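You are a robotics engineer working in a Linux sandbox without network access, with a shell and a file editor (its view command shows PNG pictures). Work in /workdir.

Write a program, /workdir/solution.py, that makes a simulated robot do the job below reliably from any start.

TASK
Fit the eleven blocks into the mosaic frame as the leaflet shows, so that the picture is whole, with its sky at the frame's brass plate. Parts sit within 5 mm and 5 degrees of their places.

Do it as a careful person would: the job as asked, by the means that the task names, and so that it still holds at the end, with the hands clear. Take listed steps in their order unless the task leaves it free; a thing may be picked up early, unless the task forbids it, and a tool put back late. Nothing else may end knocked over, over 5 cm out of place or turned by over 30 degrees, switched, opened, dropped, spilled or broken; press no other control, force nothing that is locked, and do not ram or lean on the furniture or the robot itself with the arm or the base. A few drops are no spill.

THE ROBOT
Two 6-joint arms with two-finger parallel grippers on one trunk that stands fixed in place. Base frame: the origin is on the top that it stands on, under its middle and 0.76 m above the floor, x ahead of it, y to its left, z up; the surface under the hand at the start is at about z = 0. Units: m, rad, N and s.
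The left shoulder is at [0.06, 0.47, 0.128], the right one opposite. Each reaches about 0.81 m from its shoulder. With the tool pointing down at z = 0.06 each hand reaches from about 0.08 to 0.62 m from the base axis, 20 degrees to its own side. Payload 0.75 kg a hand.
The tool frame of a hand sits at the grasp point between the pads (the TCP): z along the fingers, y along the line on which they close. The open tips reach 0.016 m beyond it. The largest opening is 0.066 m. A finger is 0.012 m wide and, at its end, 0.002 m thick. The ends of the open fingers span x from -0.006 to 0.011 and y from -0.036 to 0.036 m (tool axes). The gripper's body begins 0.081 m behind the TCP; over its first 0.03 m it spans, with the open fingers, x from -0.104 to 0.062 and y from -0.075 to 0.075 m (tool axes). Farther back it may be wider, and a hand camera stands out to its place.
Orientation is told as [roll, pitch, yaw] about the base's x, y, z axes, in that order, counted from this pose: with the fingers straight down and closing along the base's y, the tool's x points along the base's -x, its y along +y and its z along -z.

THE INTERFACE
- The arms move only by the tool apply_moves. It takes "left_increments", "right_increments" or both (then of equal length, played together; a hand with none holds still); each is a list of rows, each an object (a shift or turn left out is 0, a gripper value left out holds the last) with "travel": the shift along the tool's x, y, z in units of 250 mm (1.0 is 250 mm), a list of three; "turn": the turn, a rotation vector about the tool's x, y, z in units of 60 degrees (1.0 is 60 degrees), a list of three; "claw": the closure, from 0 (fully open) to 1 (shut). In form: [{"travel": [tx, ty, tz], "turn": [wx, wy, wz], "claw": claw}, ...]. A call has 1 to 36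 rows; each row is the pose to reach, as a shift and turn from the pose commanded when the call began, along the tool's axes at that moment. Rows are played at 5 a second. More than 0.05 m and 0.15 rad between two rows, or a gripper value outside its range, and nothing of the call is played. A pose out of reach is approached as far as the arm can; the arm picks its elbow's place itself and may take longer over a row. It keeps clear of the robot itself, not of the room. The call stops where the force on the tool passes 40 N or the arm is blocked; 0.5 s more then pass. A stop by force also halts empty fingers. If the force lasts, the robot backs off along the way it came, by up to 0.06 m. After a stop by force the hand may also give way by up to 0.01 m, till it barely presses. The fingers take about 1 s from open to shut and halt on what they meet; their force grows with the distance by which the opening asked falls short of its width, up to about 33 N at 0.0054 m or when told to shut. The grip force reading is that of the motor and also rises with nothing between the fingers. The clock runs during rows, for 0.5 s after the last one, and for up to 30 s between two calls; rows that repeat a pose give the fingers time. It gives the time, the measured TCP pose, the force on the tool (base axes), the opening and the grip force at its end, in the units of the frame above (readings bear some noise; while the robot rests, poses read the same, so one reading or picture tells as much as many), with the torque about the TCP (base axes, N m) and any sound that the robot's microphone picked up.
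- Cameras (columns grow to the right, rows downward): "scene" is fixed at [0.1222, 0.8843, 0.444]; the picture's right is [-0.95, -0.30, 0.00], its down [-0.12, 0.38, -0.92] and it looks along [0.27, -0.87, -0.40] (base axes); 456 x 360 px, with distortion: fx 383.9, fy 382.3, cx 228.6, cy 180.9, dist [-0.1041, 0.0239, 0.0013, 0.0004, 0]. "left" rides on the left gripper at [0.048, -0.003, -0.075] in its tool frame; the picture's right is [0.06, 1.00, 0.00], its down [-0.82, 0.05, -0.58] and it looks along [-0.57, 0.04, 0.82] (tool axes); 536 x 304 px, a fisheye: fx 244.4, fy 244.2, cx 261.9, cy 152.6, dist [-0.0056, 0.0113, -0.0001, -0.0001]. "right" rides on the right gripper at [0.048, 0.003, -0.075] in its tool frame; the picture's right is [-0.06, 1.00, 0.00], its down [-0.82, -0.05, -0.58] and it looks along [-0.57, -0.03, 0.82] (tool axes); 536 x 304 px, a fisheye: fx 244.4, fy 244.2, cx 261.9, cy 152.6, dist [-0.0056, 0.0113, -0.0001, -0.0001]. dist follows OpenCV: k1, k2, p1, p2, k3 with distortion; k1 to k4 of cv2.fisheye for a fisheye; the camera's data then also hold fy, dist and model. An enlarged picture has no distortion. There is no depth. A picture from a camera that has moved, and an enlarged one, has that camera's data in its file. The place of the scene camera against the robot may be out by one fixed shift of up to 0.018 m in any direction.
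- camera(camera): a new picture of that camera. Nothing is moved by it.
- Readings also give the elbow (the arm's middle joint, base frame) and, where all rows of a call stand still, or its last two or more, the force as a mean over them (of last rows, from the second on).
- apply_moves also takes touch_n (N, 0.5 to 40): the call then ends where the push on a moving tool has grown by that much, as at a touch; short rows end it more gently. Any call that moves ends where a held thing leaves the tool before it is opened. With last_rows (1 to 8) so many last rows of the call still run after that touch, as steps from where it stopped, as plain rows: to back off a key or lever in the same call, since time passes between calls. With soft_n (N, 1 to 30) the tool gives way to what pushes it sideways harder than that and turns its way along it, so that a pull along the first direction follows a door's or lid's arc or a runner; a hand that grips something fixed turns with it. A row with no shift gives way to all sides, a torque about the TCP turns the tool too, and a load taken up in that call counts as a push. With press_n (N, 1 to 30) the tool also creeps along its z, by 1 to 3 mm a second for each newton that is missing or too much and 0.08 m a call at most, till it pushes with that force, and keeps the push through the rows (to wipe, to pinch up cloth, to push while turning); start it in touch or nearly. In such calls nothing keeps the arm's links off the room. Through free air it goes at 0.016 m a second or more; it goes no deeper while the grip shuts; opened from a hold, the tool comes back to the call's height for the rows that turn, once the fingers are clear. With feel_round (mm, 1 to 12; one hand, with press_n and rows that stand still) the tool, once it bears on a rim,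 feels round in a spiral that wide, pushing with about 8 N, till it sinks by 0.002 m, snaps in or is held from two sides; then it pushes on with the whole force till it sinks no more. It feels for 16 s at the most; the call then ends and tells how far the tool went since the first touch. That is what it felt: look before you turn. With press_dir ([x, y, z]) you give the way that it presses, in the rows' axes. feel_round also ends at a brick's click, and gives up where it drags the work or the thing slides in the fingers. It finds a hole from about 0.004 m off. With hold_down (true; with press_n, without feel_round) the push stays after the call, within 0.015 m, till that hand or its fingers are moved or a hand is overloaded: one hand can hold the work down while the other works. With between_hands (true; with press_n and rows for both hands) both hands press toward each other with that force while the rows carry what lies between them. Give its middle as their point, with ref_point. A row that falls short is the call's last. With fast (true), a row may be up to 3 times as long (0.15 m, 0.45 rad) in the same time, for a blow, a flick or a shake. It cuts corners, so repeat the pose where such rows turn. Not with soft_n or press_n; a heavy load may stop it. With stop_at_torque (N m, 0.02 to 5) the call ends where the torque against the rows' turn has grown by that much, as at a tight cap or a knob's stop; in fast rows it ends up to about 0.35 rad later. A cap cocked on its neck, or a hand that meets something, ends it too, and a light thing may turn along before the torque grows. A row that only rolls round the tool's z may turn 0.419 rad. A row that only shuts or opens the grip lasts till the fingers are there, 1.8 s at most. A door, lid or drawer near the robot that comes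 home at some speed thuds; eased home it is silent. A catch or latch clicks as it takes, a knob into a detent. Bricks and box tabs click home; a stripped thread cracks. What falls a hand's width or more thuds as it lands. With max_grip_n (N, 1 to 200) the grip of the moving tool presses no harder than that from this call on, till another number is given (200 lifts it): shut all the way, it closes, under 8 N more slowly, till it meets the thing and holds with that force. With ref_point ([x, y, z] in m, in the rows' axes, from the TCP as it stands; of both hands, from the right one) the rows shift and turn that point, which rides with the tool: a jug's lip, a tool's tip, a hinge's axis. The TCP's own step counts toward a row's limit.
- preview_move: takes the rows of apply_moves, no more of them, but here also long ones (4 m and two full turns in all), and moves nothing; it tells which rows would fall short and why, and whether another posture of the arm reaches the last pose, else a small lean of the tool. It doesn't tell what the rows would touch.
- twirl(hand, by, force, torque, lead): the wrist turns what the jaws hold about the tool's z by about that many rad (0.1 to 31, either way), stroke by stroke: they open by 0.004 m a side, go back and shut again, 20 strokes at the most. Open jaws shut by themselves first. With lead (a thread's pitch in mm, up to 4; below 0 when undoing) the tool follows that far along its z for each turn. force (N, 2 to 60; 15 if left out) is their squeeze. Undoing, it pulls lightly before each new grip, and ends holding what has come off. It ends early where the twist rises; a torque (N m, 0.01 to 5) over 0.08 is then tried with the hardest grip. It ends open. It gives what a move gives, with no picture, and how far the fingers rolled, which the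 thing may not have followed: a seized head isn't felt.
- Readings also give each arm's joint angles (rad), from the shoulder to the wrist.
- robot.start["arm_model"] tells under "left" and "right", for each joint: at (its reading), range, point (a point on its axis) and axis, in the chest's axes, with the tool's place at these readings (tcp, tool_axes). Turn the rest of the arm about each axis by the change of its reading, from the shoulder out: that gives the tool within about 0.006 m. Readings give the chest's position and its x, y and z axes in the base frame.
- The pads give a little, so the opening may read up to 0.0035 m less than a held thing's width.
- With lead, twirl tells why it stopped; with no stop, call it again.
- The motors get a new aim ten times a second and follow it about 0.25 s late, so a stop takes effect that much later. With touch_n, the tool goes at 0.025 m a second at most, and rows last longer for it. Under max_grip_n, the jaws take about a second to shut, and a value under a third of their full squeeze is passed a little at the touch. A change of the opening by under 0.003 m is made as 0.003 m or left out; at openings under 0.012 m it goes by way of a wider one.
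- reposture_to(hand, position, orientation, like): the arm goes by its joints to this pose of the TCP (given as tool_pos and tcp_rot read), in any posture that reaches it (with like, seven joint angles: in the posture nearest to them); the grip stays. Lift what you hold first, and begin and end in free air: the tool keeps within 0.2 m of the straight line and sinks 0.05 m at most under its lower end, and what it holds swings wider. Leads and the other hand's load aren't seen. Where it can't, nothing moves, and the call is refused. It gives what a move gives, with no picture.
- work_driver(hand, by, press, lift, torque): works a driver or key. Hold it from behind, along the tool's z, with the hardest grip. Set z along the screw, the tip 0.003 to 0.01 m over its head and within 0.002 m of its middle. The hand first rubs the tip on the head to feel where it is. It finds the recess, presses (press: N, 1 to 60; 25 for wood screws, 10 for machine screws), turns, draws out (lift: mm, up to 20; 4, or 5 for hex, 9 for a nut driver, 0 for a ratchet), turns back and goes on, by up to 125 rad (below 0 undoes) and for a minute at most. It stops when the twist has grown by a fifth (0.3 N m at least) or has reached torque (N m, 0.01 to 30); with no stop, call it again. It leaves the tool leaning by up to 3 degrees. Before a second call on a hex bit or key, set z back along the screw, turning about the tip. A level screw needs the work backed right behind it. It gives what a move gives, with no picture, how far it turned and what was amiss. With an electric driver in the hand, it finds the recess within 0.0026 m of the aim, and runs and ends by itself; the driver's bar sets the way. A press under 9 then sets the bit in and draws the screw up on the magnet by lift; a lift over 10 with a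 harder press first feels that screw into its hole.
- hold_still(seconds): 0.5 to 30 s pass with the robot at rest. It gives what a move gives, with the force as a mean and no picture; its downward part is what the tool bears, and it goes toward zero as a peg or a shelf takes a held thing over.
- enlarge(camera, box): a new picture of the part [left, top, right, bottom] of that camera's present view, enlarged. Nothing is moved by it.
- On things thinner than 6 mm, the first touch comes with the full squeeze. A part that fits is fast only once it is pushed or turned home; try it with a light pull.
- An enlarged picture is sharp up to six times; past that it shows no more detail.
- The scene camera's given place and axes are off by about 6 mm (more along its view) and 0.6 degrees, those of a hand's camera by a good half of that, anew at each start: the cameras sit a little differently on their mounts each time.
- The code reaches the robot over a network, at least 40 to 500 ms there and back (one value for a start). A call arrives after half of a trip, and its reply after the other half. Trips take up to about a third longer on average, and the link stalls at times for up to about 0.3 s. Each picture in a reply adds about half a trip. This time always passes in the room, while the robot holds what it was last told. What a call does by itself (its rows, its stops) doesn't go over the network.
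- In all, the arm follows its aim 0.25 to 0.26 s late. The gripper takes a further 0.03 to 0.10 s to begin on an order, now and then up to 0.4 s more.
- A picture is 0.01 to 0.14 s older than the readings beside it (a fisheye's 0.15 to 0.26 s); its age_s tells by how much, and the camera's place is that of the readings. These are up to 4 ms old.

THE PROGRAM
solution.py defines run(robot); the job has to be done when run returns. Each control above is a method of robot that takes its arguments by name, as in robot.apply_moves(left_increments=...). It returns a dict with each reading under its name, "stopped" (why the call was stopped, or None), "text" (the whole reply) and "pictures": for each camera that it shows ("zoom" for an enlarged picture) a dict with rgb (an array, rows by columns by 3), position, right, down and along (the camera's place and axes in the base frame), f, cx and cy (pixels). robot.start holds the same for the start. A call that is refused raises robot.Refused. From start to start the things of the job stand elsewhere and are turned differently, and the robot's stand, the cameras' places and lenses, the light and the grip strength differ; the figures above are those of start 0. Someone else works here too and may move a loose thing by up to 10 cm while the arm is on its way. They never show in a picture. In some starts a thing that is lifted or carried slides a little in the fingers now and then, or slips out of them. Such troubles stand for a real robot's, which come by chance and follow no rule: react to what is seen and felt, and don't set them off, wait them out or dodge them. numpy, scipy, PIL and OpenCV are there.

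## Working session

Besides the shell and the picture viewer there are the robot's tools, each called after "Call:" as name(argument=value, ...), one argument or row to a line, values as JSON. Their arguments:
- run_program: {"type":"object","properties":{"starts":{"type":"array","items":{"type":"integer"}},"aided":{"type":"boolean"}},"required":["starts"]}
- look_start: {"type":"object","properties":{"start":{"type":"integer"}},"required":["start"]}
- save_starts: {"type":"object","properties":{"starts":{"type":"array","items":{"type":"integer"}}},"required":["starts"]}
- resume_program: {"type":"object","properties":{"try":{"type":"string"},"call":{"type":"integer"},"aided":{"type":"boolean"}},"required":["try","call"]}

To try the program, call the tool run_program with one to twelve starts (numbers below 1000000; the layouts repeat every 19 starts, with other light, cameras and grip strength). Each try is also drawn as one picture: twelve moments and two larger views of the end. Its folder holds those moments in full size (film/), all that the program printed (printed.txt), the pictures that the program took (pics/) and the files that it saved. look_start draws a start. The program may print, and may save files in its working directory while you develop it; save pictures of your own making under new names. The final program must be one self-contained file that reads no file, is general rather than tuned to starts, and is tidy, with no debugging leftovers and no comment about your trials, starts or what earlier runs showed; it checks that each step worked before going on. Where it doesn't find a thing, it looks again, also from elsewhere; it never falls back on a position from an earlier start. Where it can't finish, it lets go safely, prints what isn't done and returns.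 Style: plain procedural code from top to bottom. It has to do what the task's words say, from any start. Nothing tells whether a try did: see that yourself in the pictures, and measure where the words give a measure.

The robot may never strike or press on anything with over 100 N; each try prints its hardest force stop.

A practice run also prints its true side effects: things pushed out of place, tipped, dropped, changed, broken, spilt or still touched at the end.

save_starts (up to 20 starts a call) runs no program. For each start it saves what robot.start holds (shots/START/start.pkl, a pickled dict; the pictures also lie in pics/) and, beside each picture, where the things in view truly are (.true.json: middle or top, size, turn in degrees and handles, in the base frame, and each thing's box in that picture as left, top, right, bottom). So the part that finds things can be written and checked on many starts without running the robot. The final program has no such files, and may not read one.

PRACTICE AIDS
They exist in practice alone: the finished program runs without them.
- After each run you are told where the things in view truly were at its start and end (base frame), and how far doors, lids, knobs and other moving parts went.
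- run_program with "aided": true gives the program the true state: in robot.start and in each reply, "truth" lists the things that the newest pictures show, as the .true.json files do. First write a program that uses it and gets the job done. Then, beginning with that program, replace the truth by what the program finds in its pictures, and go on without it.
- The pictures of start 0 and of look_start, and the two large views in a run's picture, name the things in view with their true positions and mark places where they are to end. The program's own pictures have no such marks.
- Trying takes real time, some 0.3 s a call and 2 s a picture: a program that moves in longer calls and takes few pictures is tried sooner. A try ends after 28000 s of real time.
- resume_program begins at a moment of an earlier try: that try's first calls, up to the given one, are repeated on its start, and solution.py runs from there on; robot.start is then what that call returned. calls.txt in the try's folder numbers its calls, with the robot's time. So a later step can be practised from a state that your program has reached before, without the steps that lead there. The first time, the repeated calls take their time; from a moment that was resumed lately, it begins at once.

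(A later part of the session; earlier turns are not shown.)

View /workdir/v/hands0.png

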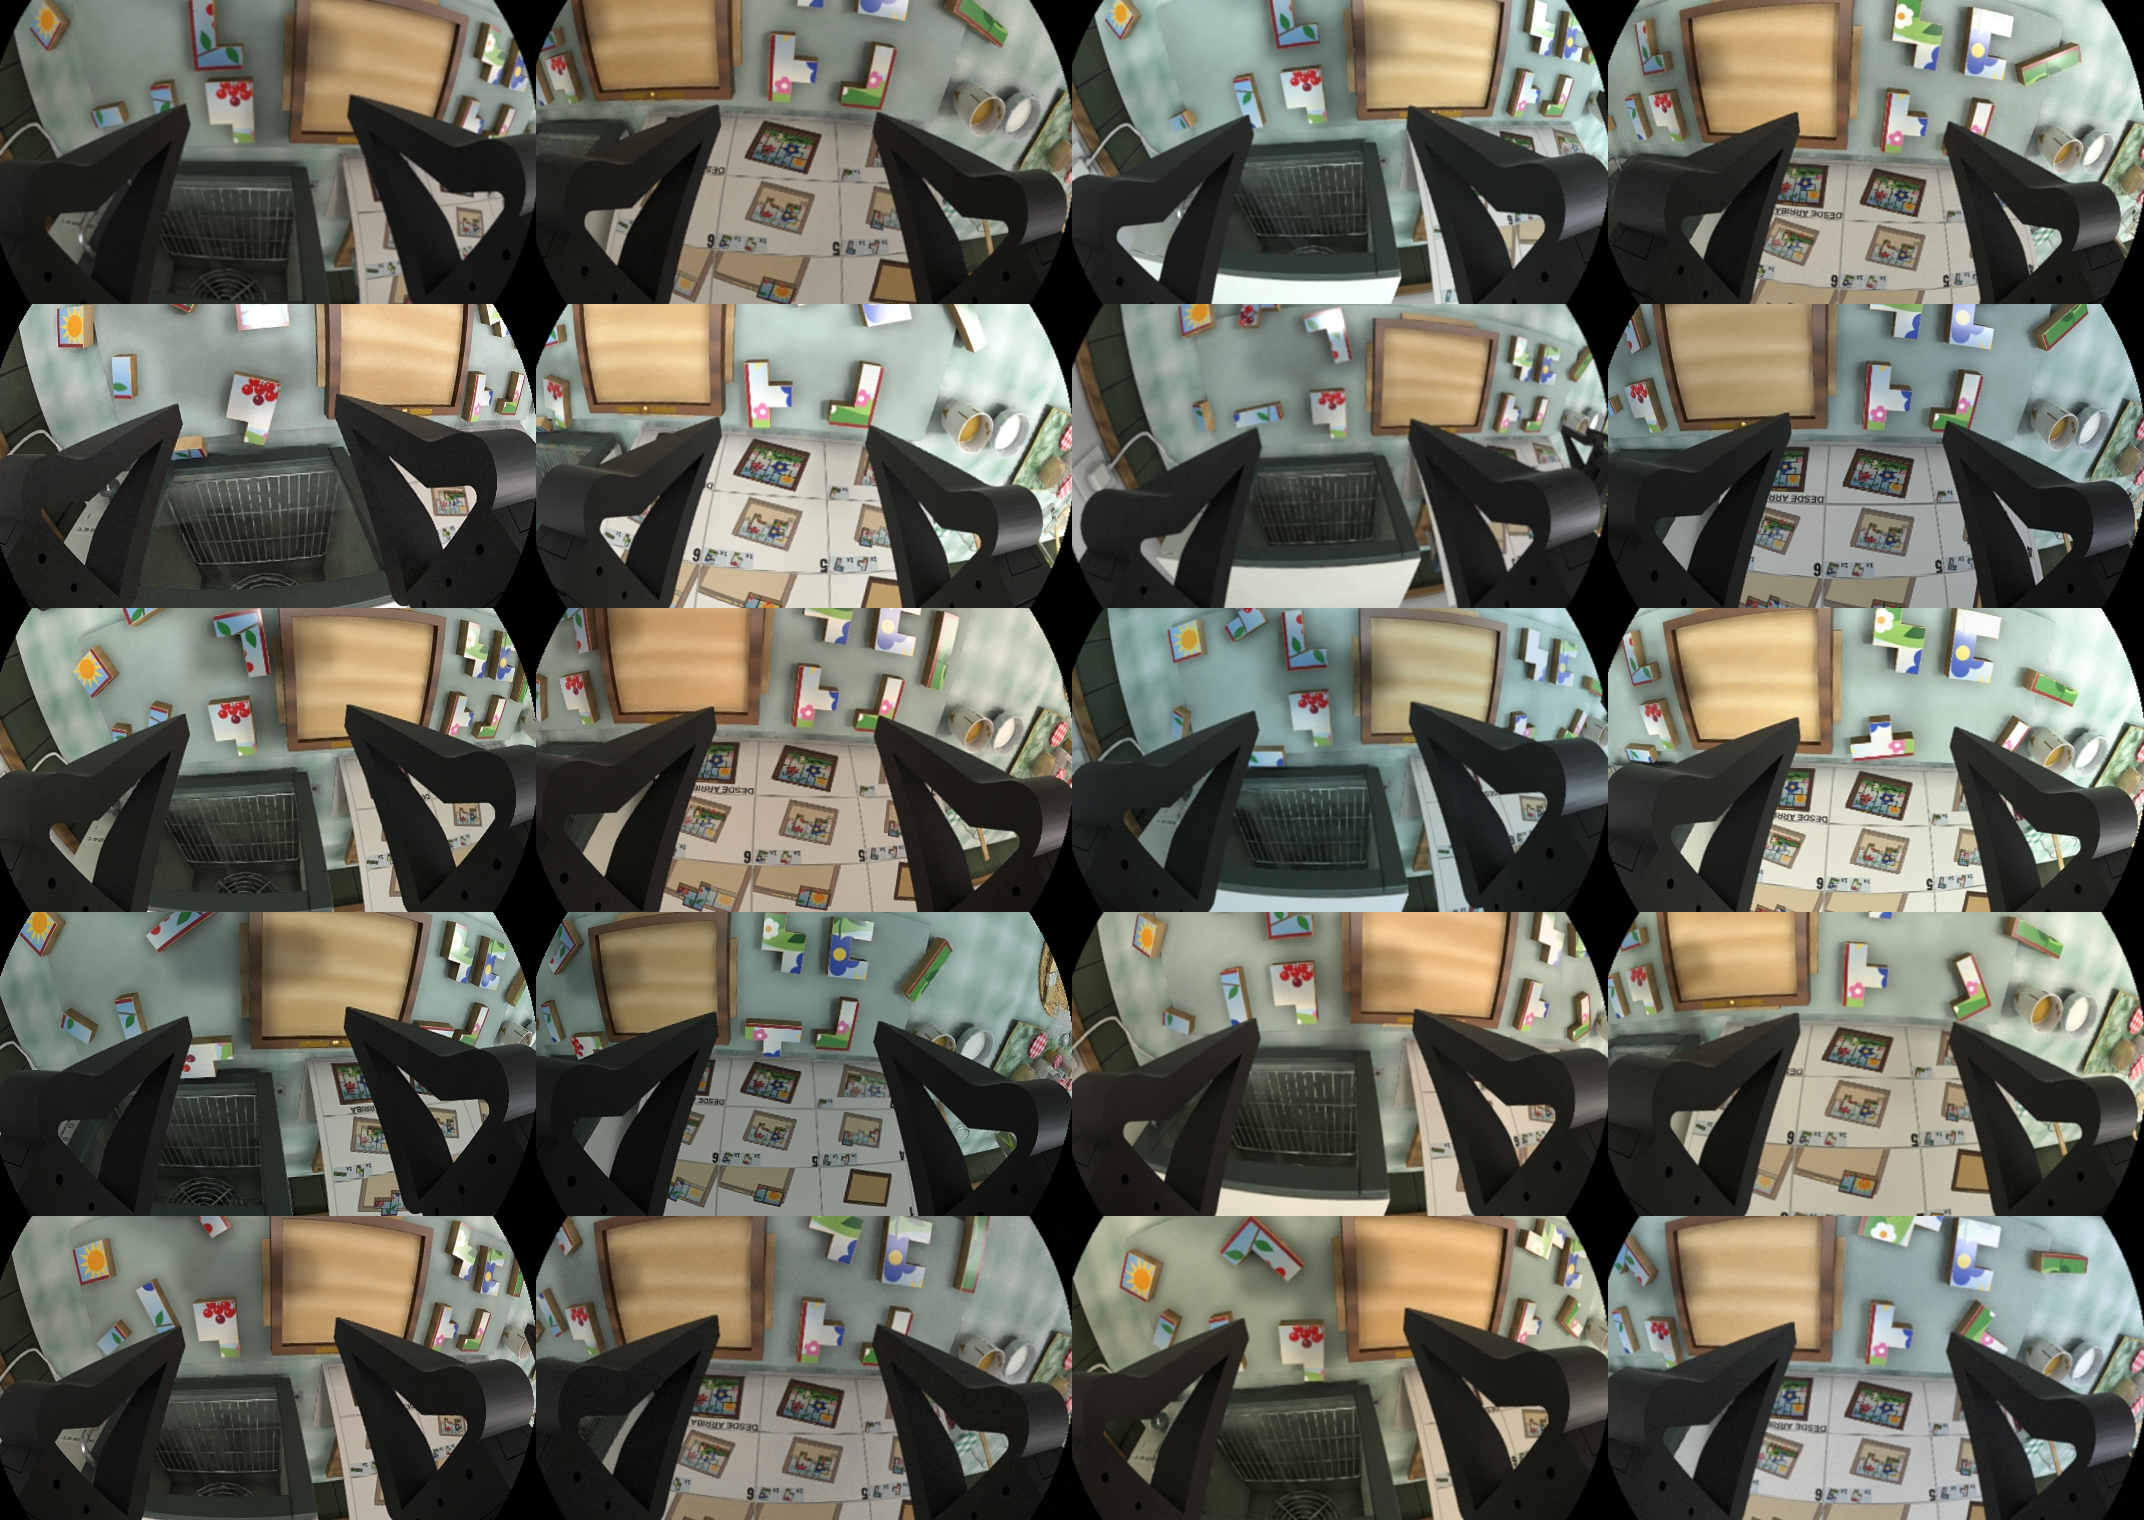

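Call:
look_start(
  start=8,
)

```text
t: 0.0
left_tool_pos: [0.3276, 0.1305, 0.2501]
left_tcp_rot: [0.012, 0.01, -0.005]
left_wrist_force: [-0.3, 0.5, -0.8]
left_torque: [-0.04, 0.0, 0.0]
left_width: 0.066
left_grip_force: 0.0
left_joint angles: [0.902, 0.278, 0.0, 1.126, 0.002, 1.754, 0.897]
left_elbow: [0.1471, 0.36, 0.4]
right_tool_pos: [0.3102, -0.1687, 0.2528]
right_tcp_rot: [-0.011, 0.009, 0.005]
right_wrist_force: [-0.3, -0.5, -0.6]
right_torque: [0.03, 0.02, 0.01]
right_width: 0.066
right_grip_force: 0.0
right_joint angles: [0.878, 0.126, 0.0, 1.332, 0.0, 1.7, 0.871]
right_elbow: [0.122, -0.3959, 0.4181]
chest position: [0.0, -0.0001, 0.1281]
chest axes: [[1.0, -0.0002, 0.0], [0.0002, 1.0, 0.0], [0.0, 0.0, 1.0]]
pictures: runs/002_start8/pics/000_scene.png, runs/002_start8/pics/000_right.png, runs/002_start8/pics/000_left.png
```

```bash
cd /workdir; python3 -c "
import cv2,numpy as np
a=cv2.imread('runs/002_start8/pics/000_scene.png');b=cv2.imread('shots/8/pics/000_scene.png')
cv2.imwrite('v/a.png',cv2.resize(np.hstack([a,b]),None,fx=2,fy=2,interpolation=cv2.INTER_CUBIC))"; ls -R runs | head -30
```

```text
runs:
002_start8

runs/002_start8:
pics

runs/002_start8/pics:
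000_left.json
000_left.png
000_right.json
000_right.png
000_scene.json
000_scene.png
```

View /workdir/v/a.png

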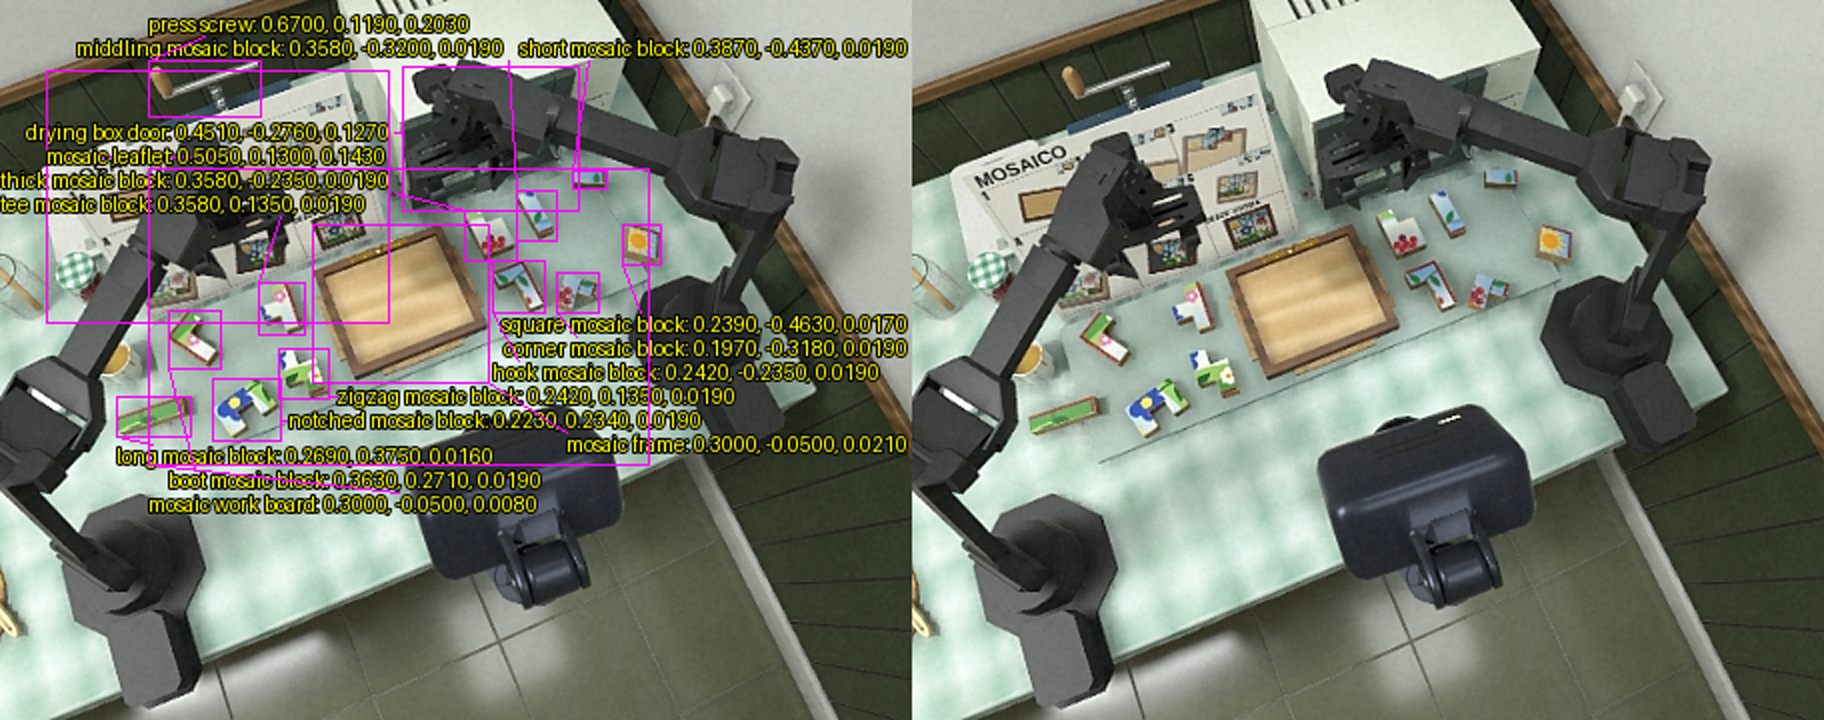

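```bash
cd /workdir; cat > solution.py <<'EOF'
import numpy as np, pickle
from scipy.spatial.transform import Rotation as Rot
def run(robot):
    log=[]
    def keep(tag,r):
        log.append((tag,r)); print(tag, r['text'][:900]); print(list(r.get('pictures',{}).keys()))
        return r
    keep('start',robot.start)
    keep('rp',robot.reposture_to(hand='right',position=[0.25,-0.3,0.22],orientation=[0,0,0]))
    keep('rp',robot.reposture_to(hand='left',position=[0.32,0.18,0.20],orientation=[0,-0.6,0]))
    keep('cam',robot.camera(camera='left'))
    for box in ([150,0,380,130],[180,60,350,156],[180,140,350,236],[60,0,230,96],[300,0,470,96],[180,0,350,96]):
        keep('enl',robot.enlarge(camera='left',box=box))
    r=keep('mv',robot.apply_moves(left_increments=[{'travel':[0,0,-0.1]},{'travel':[0,0,-0.2]}]))
    keep('cam',robot.camera(camera='left'))
    keep('cam',robot.camera(camera='right'))
    keep('enl',robot.enlarge(camera='right',box=[0,0,536,304]))
    keep('enl',robot.enlarge(camera='scene',box=[40,70,210,270]))
    pickle.dump(log,open('log.pkl','wb'))
EOF
```

```text
(no output)
```

Call:
run_program(
  starts=[0],
  aided=true,
)

```text
start 0: the program ran to its end; ended at 6 s after 14 calls; force stops 0; side effects: none; picture: runs/003_start0/film.png
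truly, at the start (base frame, m): square mosaic block middle [0.257, -0.454, 0.01], turned -144.0 degrees; short mosaic block middle [0.407, -0.367, 0.019], turned -175.0 degrees; middling mosaic block middle [0.408, -0.27, 0.019], turned 92.0 degrees; corner mosaic block middle [0.209, -0.289, 0.015], turned -18.0 degrees; hook mosaic block middle [0.311, -0.197, 0.019], turned -89.0 degrees; tee mosaic block middle [0.408, 0.185, 0.019], turned 89.0 degrees; notched mosaic block middle [0.292, 0.273, 0.019], turned -88.0 degrees; thick mosaic block middle [0.408, -0.185, 0.019], turned 91.0 degrees; long mosaic block middle [0.303, 0.411, 0.018], turned 78.0 degrees; zigzag mosaic block middle [0.292, 0.185, 0.019], turned -92.0 degrees; boot mosaic block middle [0.408, 0.273, 0.019], turned 90.0 degrees; drying box door middle [0.501, -0.226, 0.127], turned to 0.0 degrees (shut 0.0, open 110.0); mosaic leaflet middle [0.555, 0.18, 0.143], turned -90.0 degrees; mosaic frame middle [0.35, 0.0, 0.021], turned -90.0 degrees; mosaic work board middle [0.35, 0.0, 0.008], turned -90.0 degrees; paint cup middle [0.42, 0.45, 0.03], turned -90.0 degrees
truly, at the end (base frame, m): square mosaic block middle [0.257, -0.454, 0.01], turned -144.0 degrees; short mosaic block middle [0.407, -0.367, 0.019], turned -175.0 degrees; middling mosaic block middle [0.408, -0.27, 0.019], turned 92.0 degrees; corner mosaic block middle [0.209, -0.289, 0.015], turned -18.0 degrees; hook mosaic block middle [0.311, -0.197, 0.019], turned -89.0 degrees; tee mosaic block middle [0.408, 0.185, 0.019], turned 89.0 degrees; notched mosaic block middle [0.292, 0.273, 0.019], turned -88.0 degrees; thick mosaic block middle [0.408, -0.185, 0.019], turned 91.0 degrees; long mosaic block middle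 [0.303, 0.411, 0.018], turned 78.0 degrees; zigzag mosaic block middle [0.292, 0.185, 0.019], turned -92.0 degrees; boot mosaic block middle [0.408, 0.273, 0.019], turned 90.0 degrees; drying box door middle [0.501, -0.226, 0.127], turned to 0.0 degrees (shut 0.0, open 110.0); mosaic frame middle [0.35, 0.0, 0.021], turned -90.0 degrees; mosaic work board middle [0.35, 0.0, 0.008], turned -90.0 degrees; drying box knob middle [0.494, -0.404, 0.08], turned to -35.0 degrees (shut -35.0, open 35.0); mosaic leaflet middle [0.555, 0.18, 0.143], turned -90.0 degrees
truly, parts that move: drying box door turns from 0 (shut) to 110 (open) degrees: 0 at the start, 0 to 0 on the way, 0 at the end; drying box knob turns from -35 (shut) to 35 (open) degrees: -35 at the start, -35 to -35 on the way, -35 at the end
_force: 0.0
left_joint angles: [0.724, 0.187, 0.0, 1.353, 0.0, 1.62, 0.721]
left_elbow: [0.1449, 0.3939, 0.4121]
right_tool_pos: [0.2506, -0.2988, 0.2157]
right_tcp_rot: [-0.012, 0.014, 0.004]
right_wrist_force: [5.1, 5.6, 3.1]
right_torque: [-0.16, 0.11, -0.02]
right_width: 0.0661
right_grip_force: 0.3
right_joint angles: [0.731, -0.326, 0.0, 1.95, 0.0, 1.538, 0.728]
right_elbow: [0.0299, -0.496, 0.4309]
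chest position: [0.0, 0.0, 0.128]
chest axes: [[1.0, 0.0, 0.0], [0.0, 1.0, 0.0], [0.0, 0.0, 1.0]]
[]
rp t: 3.0
left_tool_pos: [0.3196, 0.1801, 0.1903]
left_tcp_rot: [0.026, -0.578, -0.011]
left_wrist_force: [4.2, -7.8, 0.6]
left_torque: [0.12, 0.14, 0.14]
left_width: 0.0661
left_grip_force: 0.1
left_joint angles: [1.098, -0.066, 0.0, 1.885, -0.579, 1.127, 1.297]
left_elbow: [0.0782, 0.4351, 0.431]
right_tool_pos: [0.2502, -0.2992, 0.2156]
right_tcp_rot: [-0.012, 0.014, 0.004]
right_wrist_force: [5.3, 4.9, 2.3]
right_torque: [-0.12, 0.06, -0.02]
right_width: 0.0661
right_grip_force: 0.0
right_joint angles: [0.731, -0.328, 0.0, 1.951, 0.0, 1.536, 0.726]
right_elbow: [0.03, -0.4971, 0.431]
chest position: [0.0, 0.0, 0.128]
chest axes: [[1.0, 0.0, 0.0], [0.0, 1.0, 0.0], [0.0, 0.0, 1.0]]
[]
cam taken
['left']
enl 1.84 times; it has an f, cx and cy of its own
['zoom']
enl 2.87 times; it has an f, cx and cy of its own
['zoom']
enl 2.90 times; it has an f, cx and cy of its own
['zoom']
enl 1.84 times; it has an f, cx and cy of its own
['zoom']
enl 1.77 times; it has an f, cx and cy of its own
['zoom']
enl 2.59 times; it has an f, cx and cy of its own
['zoom']
mv t: 5.5
left_tool_pos: [0.2924, 0.181, 0.2278]
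left_tcp_rot: [0.031, -0.587, -0.016]
left_wrist_force: [0.4, -0.5, -4.0]
left_torque: [-0.09, -0.14, -0.1]
left_width: 0.0661
left_grip_force: 0.0
left_joint angles: [1.178, -0.129, 0.0, 1.831, -0.576, 1.267, 1.299]
left_elbow: [0.0679, 0.4511, 0.4329]
right_tool_pos: [0.2503, -0.2994, 0.2155]
right_tcp_rot: [-0.012, 0.014, 0.004]
right_wrist_force: [4.4, 5.3, 2.2]
right_torque: [-0.11, 0.06, 0.01]
right_width: 0.0661
right_grip_force: 0.0
right_joint angles: [0.731, -0.328, 0.0, 1.953, 0.002, 1.536, 0.726]
right_elbow: [0.03, -0.4971, 0.431]
left joints allow a turn about the tool's z of: [4.363, -1.745]
chest position: [0.0, 0.0, 0.128]
chest axes: [[1.0, 0.0, 0.0], [0.0, 1.0, 0.0], [0.0, 0.0, 1.0]]
[]
cam taken
['left']
cam taken
['right']
enl 0.51 times; it has an f, cx and cy of its own
['zoom']
enl 1.73 times; it has an f, cx and cy of its own
['zoom']
```

```bash
cd /workdir; ls -R runs/003_start0; cat runs/003_start0/calls.txt; cat runs/003_start0/pics/*zoom.json | head -c 1500; python3 -c "
import cv2,numpy as np,glob
fs=sorted(glob.glob('runs/003_start0/pics/*.png'))
ims=[cv2.imread(f) for f in fs]
for f,i in zip(fs,ims): print(f,i.shape)
"
```

```text
runs/003_start0:
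calls.txt
film
film.png
log.pkl
pics
printed.txt
solution.py

runs/003_start0/film:
00_0s.png
01_0s.png
02_0s.png
03_5s.png
04_5s.png
05_5s.png
06_5s.png
07_5s.png
08_5s.png
09_6s.png
10_6s.png
11_6s.png

runs/003_start0/pics:
000_left.json
000_left.png
000_right.json
000_right.png
000_scene.json
000_scene.png
003_left.json
003_left.png
004_zoom.json
004_zoom.png
005_zoom.json
005_zoom.png
006_zoom.json
006_zoom.png
007_zoom.json
007_zoom.png
008_zoom.json
008_zoom.png
009_zoom.json
009_zoom.png
012_left.json
012_left.png
013_right.json
013_right.png
014_zoom.json
014_zoom.png
015_zoom.json
015_zoom.png
1 1.5 s reposture_to
2 3.0 s reposture_to
3 3.1 s camera
4 3.4 s enlarge
5 3.5 s enlarge
6 3.7 s enlarge
7 3.9 s enlarge
8 4.2 s enlarge
9 4.3 s enlarge
10 5.5 s apply_moves
11 5.6 s camera
12 5.8 s camera
13 6.0 s enlarge
14 6.2 s enlarge
{"position": [0.2387, 0.1774, 0.226], "right": [-0.0548, 0.9985, -0.0117], "down": [0.3653, 0.0309, 0.9303], "along": [0.9293, 0.0467, -0.3664], "f": 448.6, "cx": 259.2, "cy": 467.6, "age_s": 0.211}{"position": [0.2387, 0.1774, 0.226], "right": [-0.0548, 0.9985, -0.0117], "down": [0.3653, 0.0309, 0.9303], "along": [0.9293, 0.0467, -0.3664], "f": 700.4, "cx": 257.1, "cy": 409.2, "age_s": 0.212}{"position": [0.2387, 0.1774, 0.226], "right": [-0.0547, 0.9985, -0.0117], "down": [0.3652, 0.0309, 0.9304], "along": [0.9293, 0.0466, -0.3664], "f": 707.7, "cx": 257.3, "cy": 154.9, "age_s": 0.235}{"position": [0.2387, 0.1775, 0.226], "right": [-0.0547, 0.9985, -0.0118], "down": [0.3652, 0.0309, 0.9304], "along": [0.9293, 0.0466, -0.3664], "f": 449.8, "cx": 596.1, "cy": 546.8, "age_s": 0.236}{"position": [0.2387, 0.1775, 0.226], "right": [-0.0547, 0.9985, -0.0118], "down": [0.3652, 0.0309, 0.9304], "along": [0.9293, 0.0465, -0.3663], "f": 431.9, "cx":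 -69.4, "cy": 541.3, "age_s": 0.213}{"position": [0.2386, 0.1775, 0.226], "right": [-0.0546, 0.9985, -0.0118], "down": [0.3652, 0.0309, 0.9304], "along": [0.9294, 0.0465, -0.3663], "f": 634.2, "cx": 257.2, "cy": 584.3, "age_s": 0.214}{"position": [0.2029, -0.2969, 0.2906], "right": [0.0557, 0.9984, -0.0112], "down": [0.8244, -0.0397, 0.5646], "along": [0.5632, -0.0407, -0.8254], "f": 125.0, "cx": 267.8, "cy": 267.8, "age_s": 0.231}{"position": [0.1222, 0.8843, 0.444], "right": [-0.9539, -0.3, 0.0], "down": [-0.1203, 0.3825, -0.9161], "alongruns/003_start0/pics/000_left.png (304, 536, 3)
runs/003_start0/pics/000_right.png (304, 536, 3)
runs/003_start0/pics/000_scene.png (360, 456, 3)
runs/003_start0/pics/003_left.png (304, 536, 3)
runs/003_start0/pics/004_zoom.png (536, 536, 3)
runs/003_start0/pics/005_zoom.png (536, 536, 3)
runs/003_start0/pics/006_zoom.png (536, 536, 3)
runs/003_start0/pics/007_zoom.png (536, 536, 3)
runs/003_start0/pics/008_zoom.png (536, 536, 3)
runs/003_start0/pics/009_zoom.png (536, 536, 3)
runs/003_start0/pics/012_left.png (304, 536, 3)
runs/003_start0/pics/013_right.png (304, 536, 3)
runs/003_start0/pics/014_zoom.png (536, 536, 3)
runs/003_start0/pics/015_zoom.png (360, 456, 3)
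```

View /workdir/runs/003_start0/film.png

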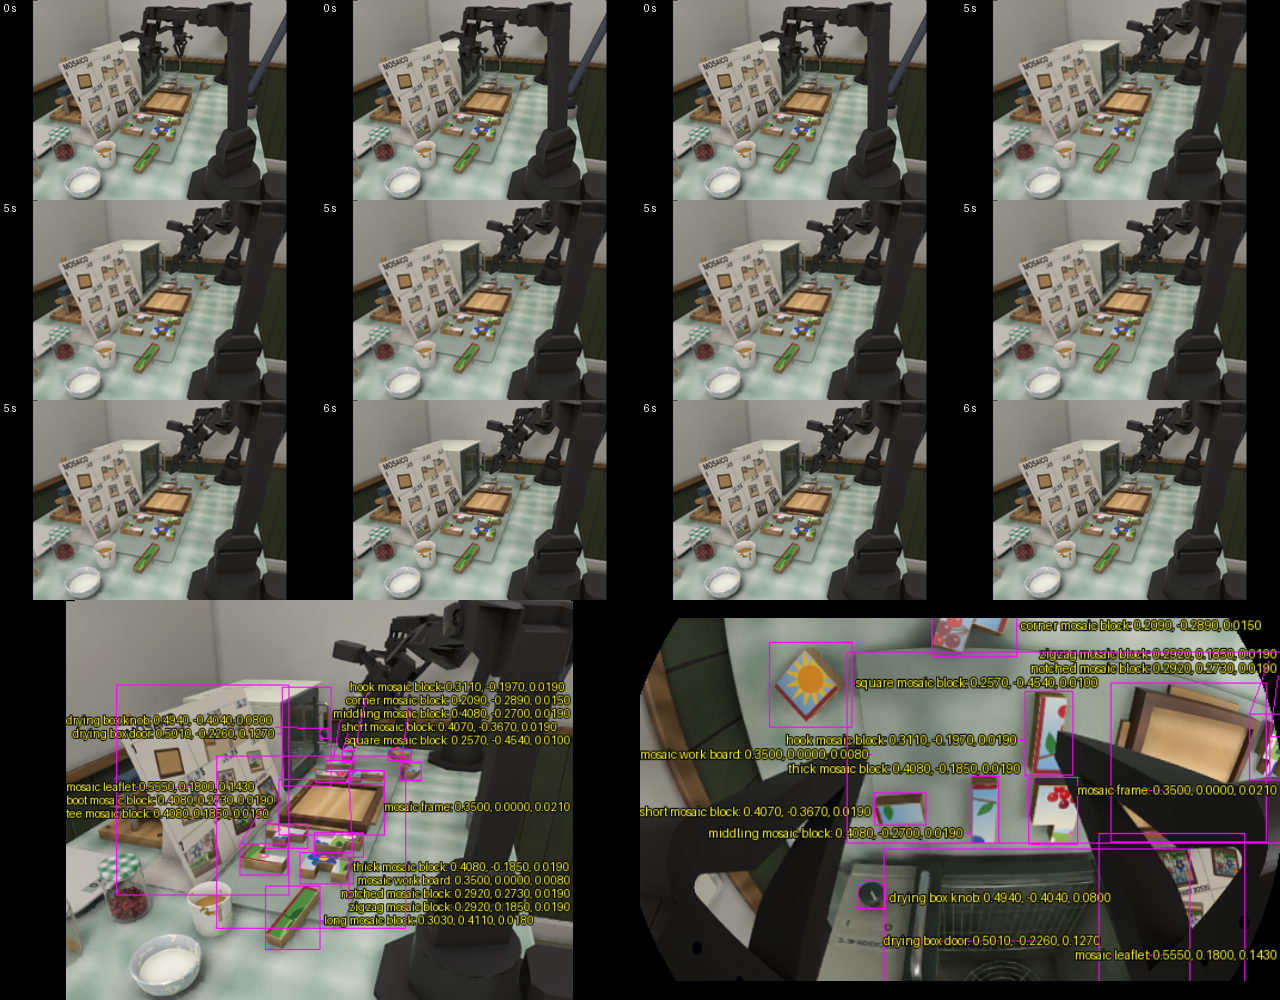

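```bash
cd /workdir; python3 -c "
import cv2,numpy as np,glob
d='runs/003_start0/pics/'
ims=[cv2.imread(d+f'{k:03d}_zoom.png')[::-1,::-1] for k in [4,5,6,7,8,9]]
cv2.imwrite('v/a.png',np.vstack([np.hstack(ims[:3]),np.hstack(ims[3:])]))
a=cv2.imread(d+'003_left.png')[::-1,::-1]
cv2.imwrite('v/b.png',cv2.resize(a,None,fx=3,fy=3,interpolation=cv2.INTER_CUBIC))
"
```

```text
(no output)
```

View /workdir/v/a.png

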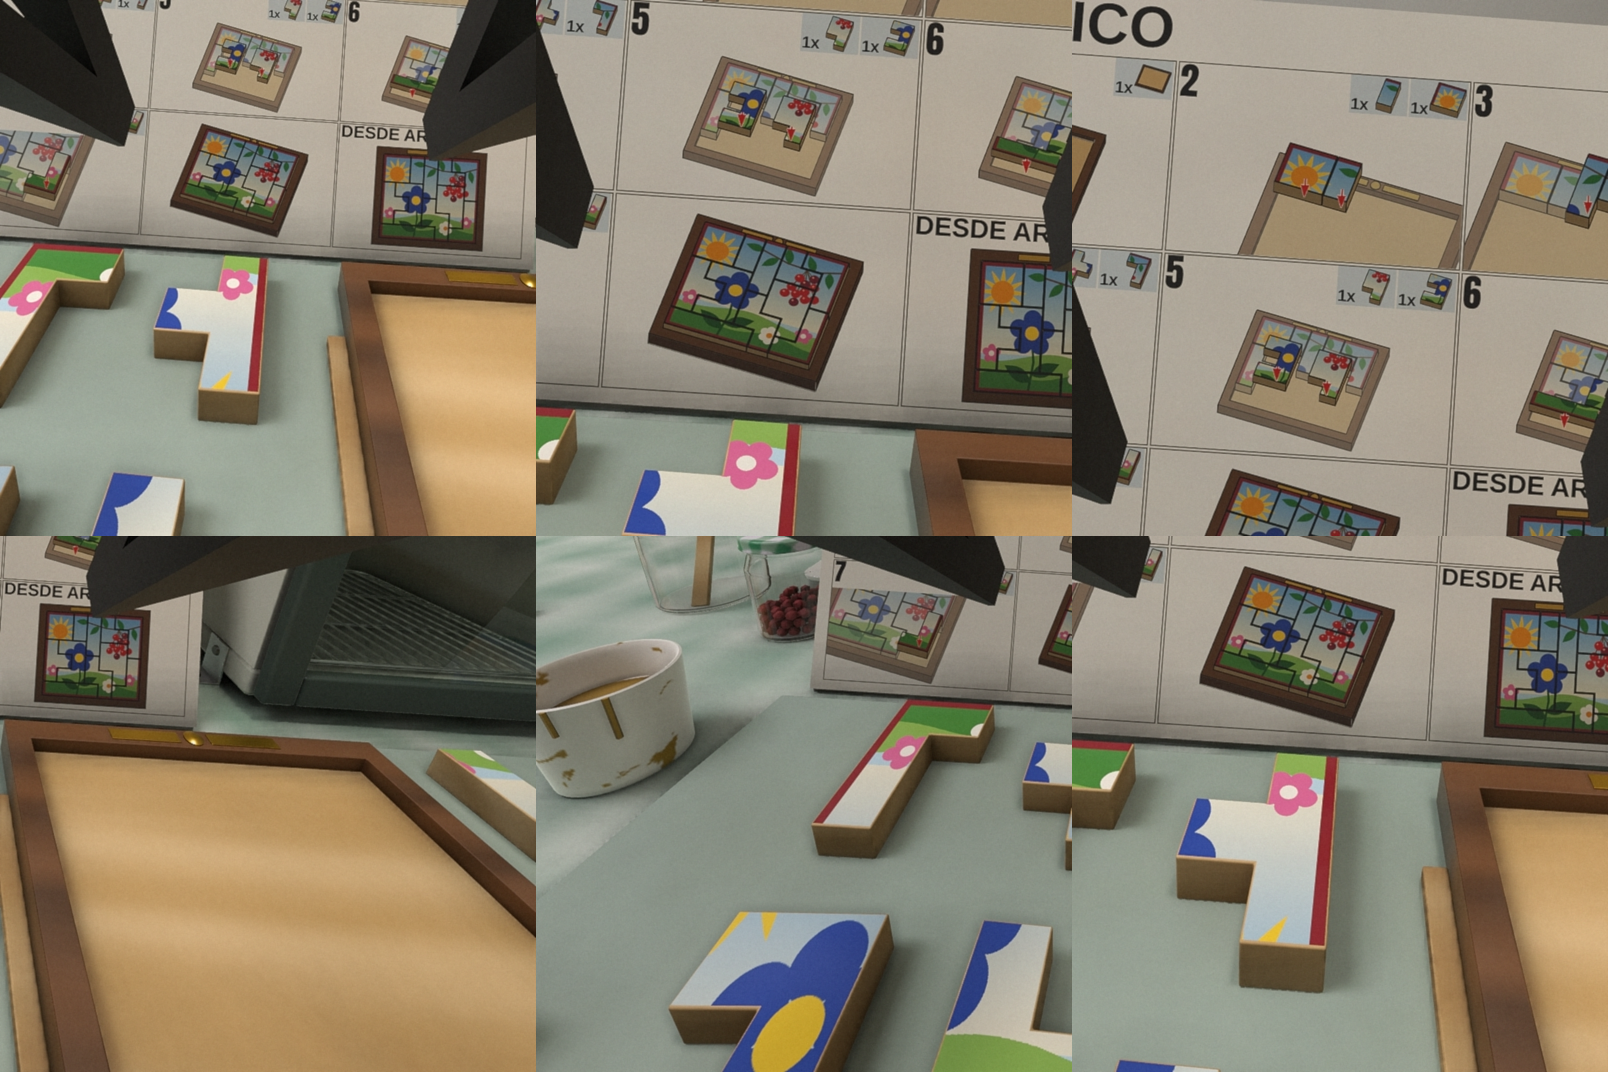

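```bash
cd /workdir; cat > solution.py <<'EOF'
import numpy as np, pickle
from scipy.spatial.transform import Rotation as Rot
def run(robot):
    log=[]
    def keep(tag,r):
        log.append((tag,r)); print(tag, r['text'][:200].replace('\n',' '))
        return r
    keep('rp',robot.reposture_to(hand='right',position=[0.25,-0.3,0.22],orientation=[0,0,0]))
    for y in (0.31,0.18,0.05):
        for z in (0.22,0.13):
            keep('rp',robot.reposture_to(hand='left',position=[0.40,y,z],orientation=[0,-0.6,0]))
            keep('enl',robot.enlarge(camera='left',box=[195,80,325,210]))
            keep('enl',robot.enlarge(camera='left',box=[195,170,325,300]))
    keep('rp',robot.reposture_to(hand='left',position=[0.40,0.05,0.10],orientation=[0,-0.7,0]))
    keep('enl',robot.enlarge(camera='left',box=[195,80,325,210]))
    pickle.dump(log,open('log.pkl','wb'))
EOF
```

```text
(no output)
```

Call:
run_program(
  starts=[7],
)

```text
start 7: the program ran to its end; ended at 16 s after 21 calls; force stops 0; side effects: none; picture: runs/004_start7/film.png
truly, at the start (base frame, m): square mosaic block middle [0.266, -0.366, 0.019], turned -178.0 degrees; short mosaic block middle [0.398, -0.416, 0.015], turned 60.0 degrees; middling mosaic block middle [0.467, -0.276, 0.019], turned 178.0 degrees; corner mosaic block middle [0.247, -0.271, 0.019], turned -157.0 degrees; hook mosaic block middle [0.292, -0.185, 0.019], turned -89.0 degrees; tee mosaic block middle [0.425, 0.177, 0.019], turned -170.0 degrees; notched mosaic block middle [0.292, 0.273, 0.019], turned -88.0 degrees; thick mosaic block middle [0.408, -0.185, 0.019], turned 91.0 degrees; long mosaic block middle [0.324, 0.418, 0.017], turned 83.0 degrees; zigzag mosaic block middle [0.292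, 0.185, 0.019], turned -92.0 degrees; boot mosaic block middle [0.417, 0.353, 0.019], turned 72.0 degrees; drying box door middle [0.501, -0.226, 0.127], turned to 0.0 degrees (shut 0.0, open 110.0); mosaic frame middle [0.35, 0.0, 0.021], turned -90.0 degrees; mosaic leaflet middle [0.555, 0.18, 0.143], turned -90.0 degrees; mosaic work board middle [0.35, 0.0, 0.008], turned -90.0 degrees; drying box knob middle [0.494, -0.404, 0.08], turned to -35.0 degrees (shut -35.0, open 35.0)
truly, at the end (base frame, m): square mosaic block middle [0.266, -0.366, 0.019], turned -178.0 degrees; short mosaic block middle [0.398, -0.416, 0.015], turned 60.0 degrees; middling mosaic block middle [0.467, -0.276, 0.019], turned 178.0 degrees; corner mosaic block middle [0.247, -0.271, 0.019], turned -157.0 degrees; hook mosaic block middle [0.292, -0.185, 0.019], turned -89.0 degrees; tee mosaic block middle [0.425, 0.177, 0.019], turned -170.0 degrees; notched mosaic block middle [0.292, 0.273, 0.019], turned -88.0 degrees; thick mosaic block middle [0.408, -0.185, 0.019], turned 91.0 degrees; long mosaic block middle [0.324, 0.418, 0.017], turned 83.0 degrees; zigzag mosaic block middle [0.292, 0.185, 0.019], turned -92.0 degrees; boot mosaic block middle [0.417, 0.353, 0.019], turned 72.0 degrees; mosaic frame middle [0.35, 0.0, 0.021], turned -90.0 degrees; mosaic work board middle [0.35, 0.0, 0.008], turned -90.0 degrees; mosaic leaflet middle [0.555, 0.18, 0.143], turned -90.0 degrees; drying box door middle [0.501, -0.226, 0.127], turned to 0.0 degrees (shut 0.0, open 110.0); drying box knob middle [0.494, -0.404, 0.08], turned to -35.0 degrees (shut -35.0, open 35.0)
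truly, parts that move: drying box door turns from 0 (shut) to 110 (open) degrees: 0 at the start, 0 to 0 on the way, 0 at the end; drying box knob turns from -35 (shut) to 35 (open) degrees: -35 at the start, -35 to -35 on the way, -35 at the end
rp t: 1.8 left_tool_pos: [0.3151, 0.1593, 0.2225] left_tcp_rot: [0.012, 0.007, -0.005] left_wrist_force: [-0.3, 2.4, -1.5] left_torque: [-0.09, -0.04, 0.0] left_width: 0.066 left_grip_force: 0.1 left_joi
rp t: 3.5 left_tool_pos: [0.4001, 0.3091, 0.2114] left_tcp_rot: [0.011, -0.573, -0.002] left_wrist_force: [6.3, -4.1, 1.1] left_torque: [-0.02, 0.18, 0.09] left_width: 0.066 left_grip_force: 0.0 left_joi
enl 3.90 times; it has an f, cx and cy of its own
enl 3.43 times; it has an f, cx and cy of its own
rp t: 5.5 left_tool_pos: [0.3992, 0.3109, 0.1284] left_tcp_rot: [0.009, -0.597, 0.003] left_wrist_force: [0.3, -0.8, 3.4] left_torque: [0.1, 0.16, 0.12] left_width: 0.066 left_grip_force: 0.1 left_joint 
enl 3.90 times; it has an f, cx and cy of its own
enl 3.43 times; it has an f, cx and cy of its own
rp t: 7.7 left_tool_pos: [0.3983, 0.1824, 0.2122] left_tcp_rot: [0.018, -0.592, -0.012] left_wrist_force: [-4.4, 5.8, -1.8] left_torque: [-0.08, -0.15, -0.11] left_width: 0.066 left_grip_force: 0.1 left_
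enl 3.90 times; it has an f, cx and cy of its own
enl 3.43 times; it has an f, cx and cy of its own
rp t: 9.6 left_tool_pos: [0.3993, 0.1813, 0.1277] left_tcp_rot: [0.007, -0.595, 0.002] left_wrist_force: [-0.8, -0.3, 3.3] left_torque: [0.09, 0.09, 0.15] left_width: 0.066 left_grip_force: 0.0 left_join
enl 3.90 times; it has an f, cx and cy of its own
enl 3.43 times; it has an f, cx and cy of its own
rp t: 12.0 left_tool_pos: [0.3994, 0.052, 0.2117] left_tcp_rot: [0.019, -0.59, -0.007] left_wrist_force: [-4.8, 9.6, -3.7] left_torque: [-0.14, -0.15, -0.13] left_width: 0.066 left_grip_force: 0.0 left_j
enl 3.90 times; it has an f, cx and cy of its own
enl 3.43 times; it has an f, cx and cy of its own
rp t: 13.9 left_tool_pos: [0.3994, 0.0509, 0.1265] left_tcp_rot: [0.012, -0.588, 0.0] left_wrist_force: [-0.3, -0.3, 3.6] left_torque: [0.1, 0.13, 0.14] left_width: 0.066 left_grip_force: 0.1 left_joint 
enl 3.90 times; it has an f, cx and cy of its own
enl 3.43 times; it has an f, cx and cy of its own
rp t: 15.7 left_tool_pos: [0.3994, 0.0515, 0.0953] left_tcp_rot: [0.009, -0.686, 0.0] left_wrist_force: [0.7, -1.6, 2.2] left_torque: [0.14, 0.13, 0.14] left_width: 0.066 left_grip_force: 0.1 left_joint 
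enl 3.90 times; it has an f, cx and cy of its own
```

```bash
cd /workdir; python3 -c "
import cv2,numpy as np,glob
fs=sorted(glob.glob('runs/004_start7/pics/*zoom.png'))
ims=[cv2.imread(f)[::-1,::-1] for f in fs]
print(len(ims))
g=lambda k:ims[k]
cv2.imwrite('v/a.png',np.vstack([np.hstack([g(1),g(5),g(9)]),np.hstack([g(3),g(7),g(11)]),np.hstack([g(2),g(6),g(10)])]))
cv2.imwrite('v/b.png',cv2.resize(g(12),None,fx=2,fy=2,interpolation=cv2.INTER_CUBIC))
"
```

```text
13
```

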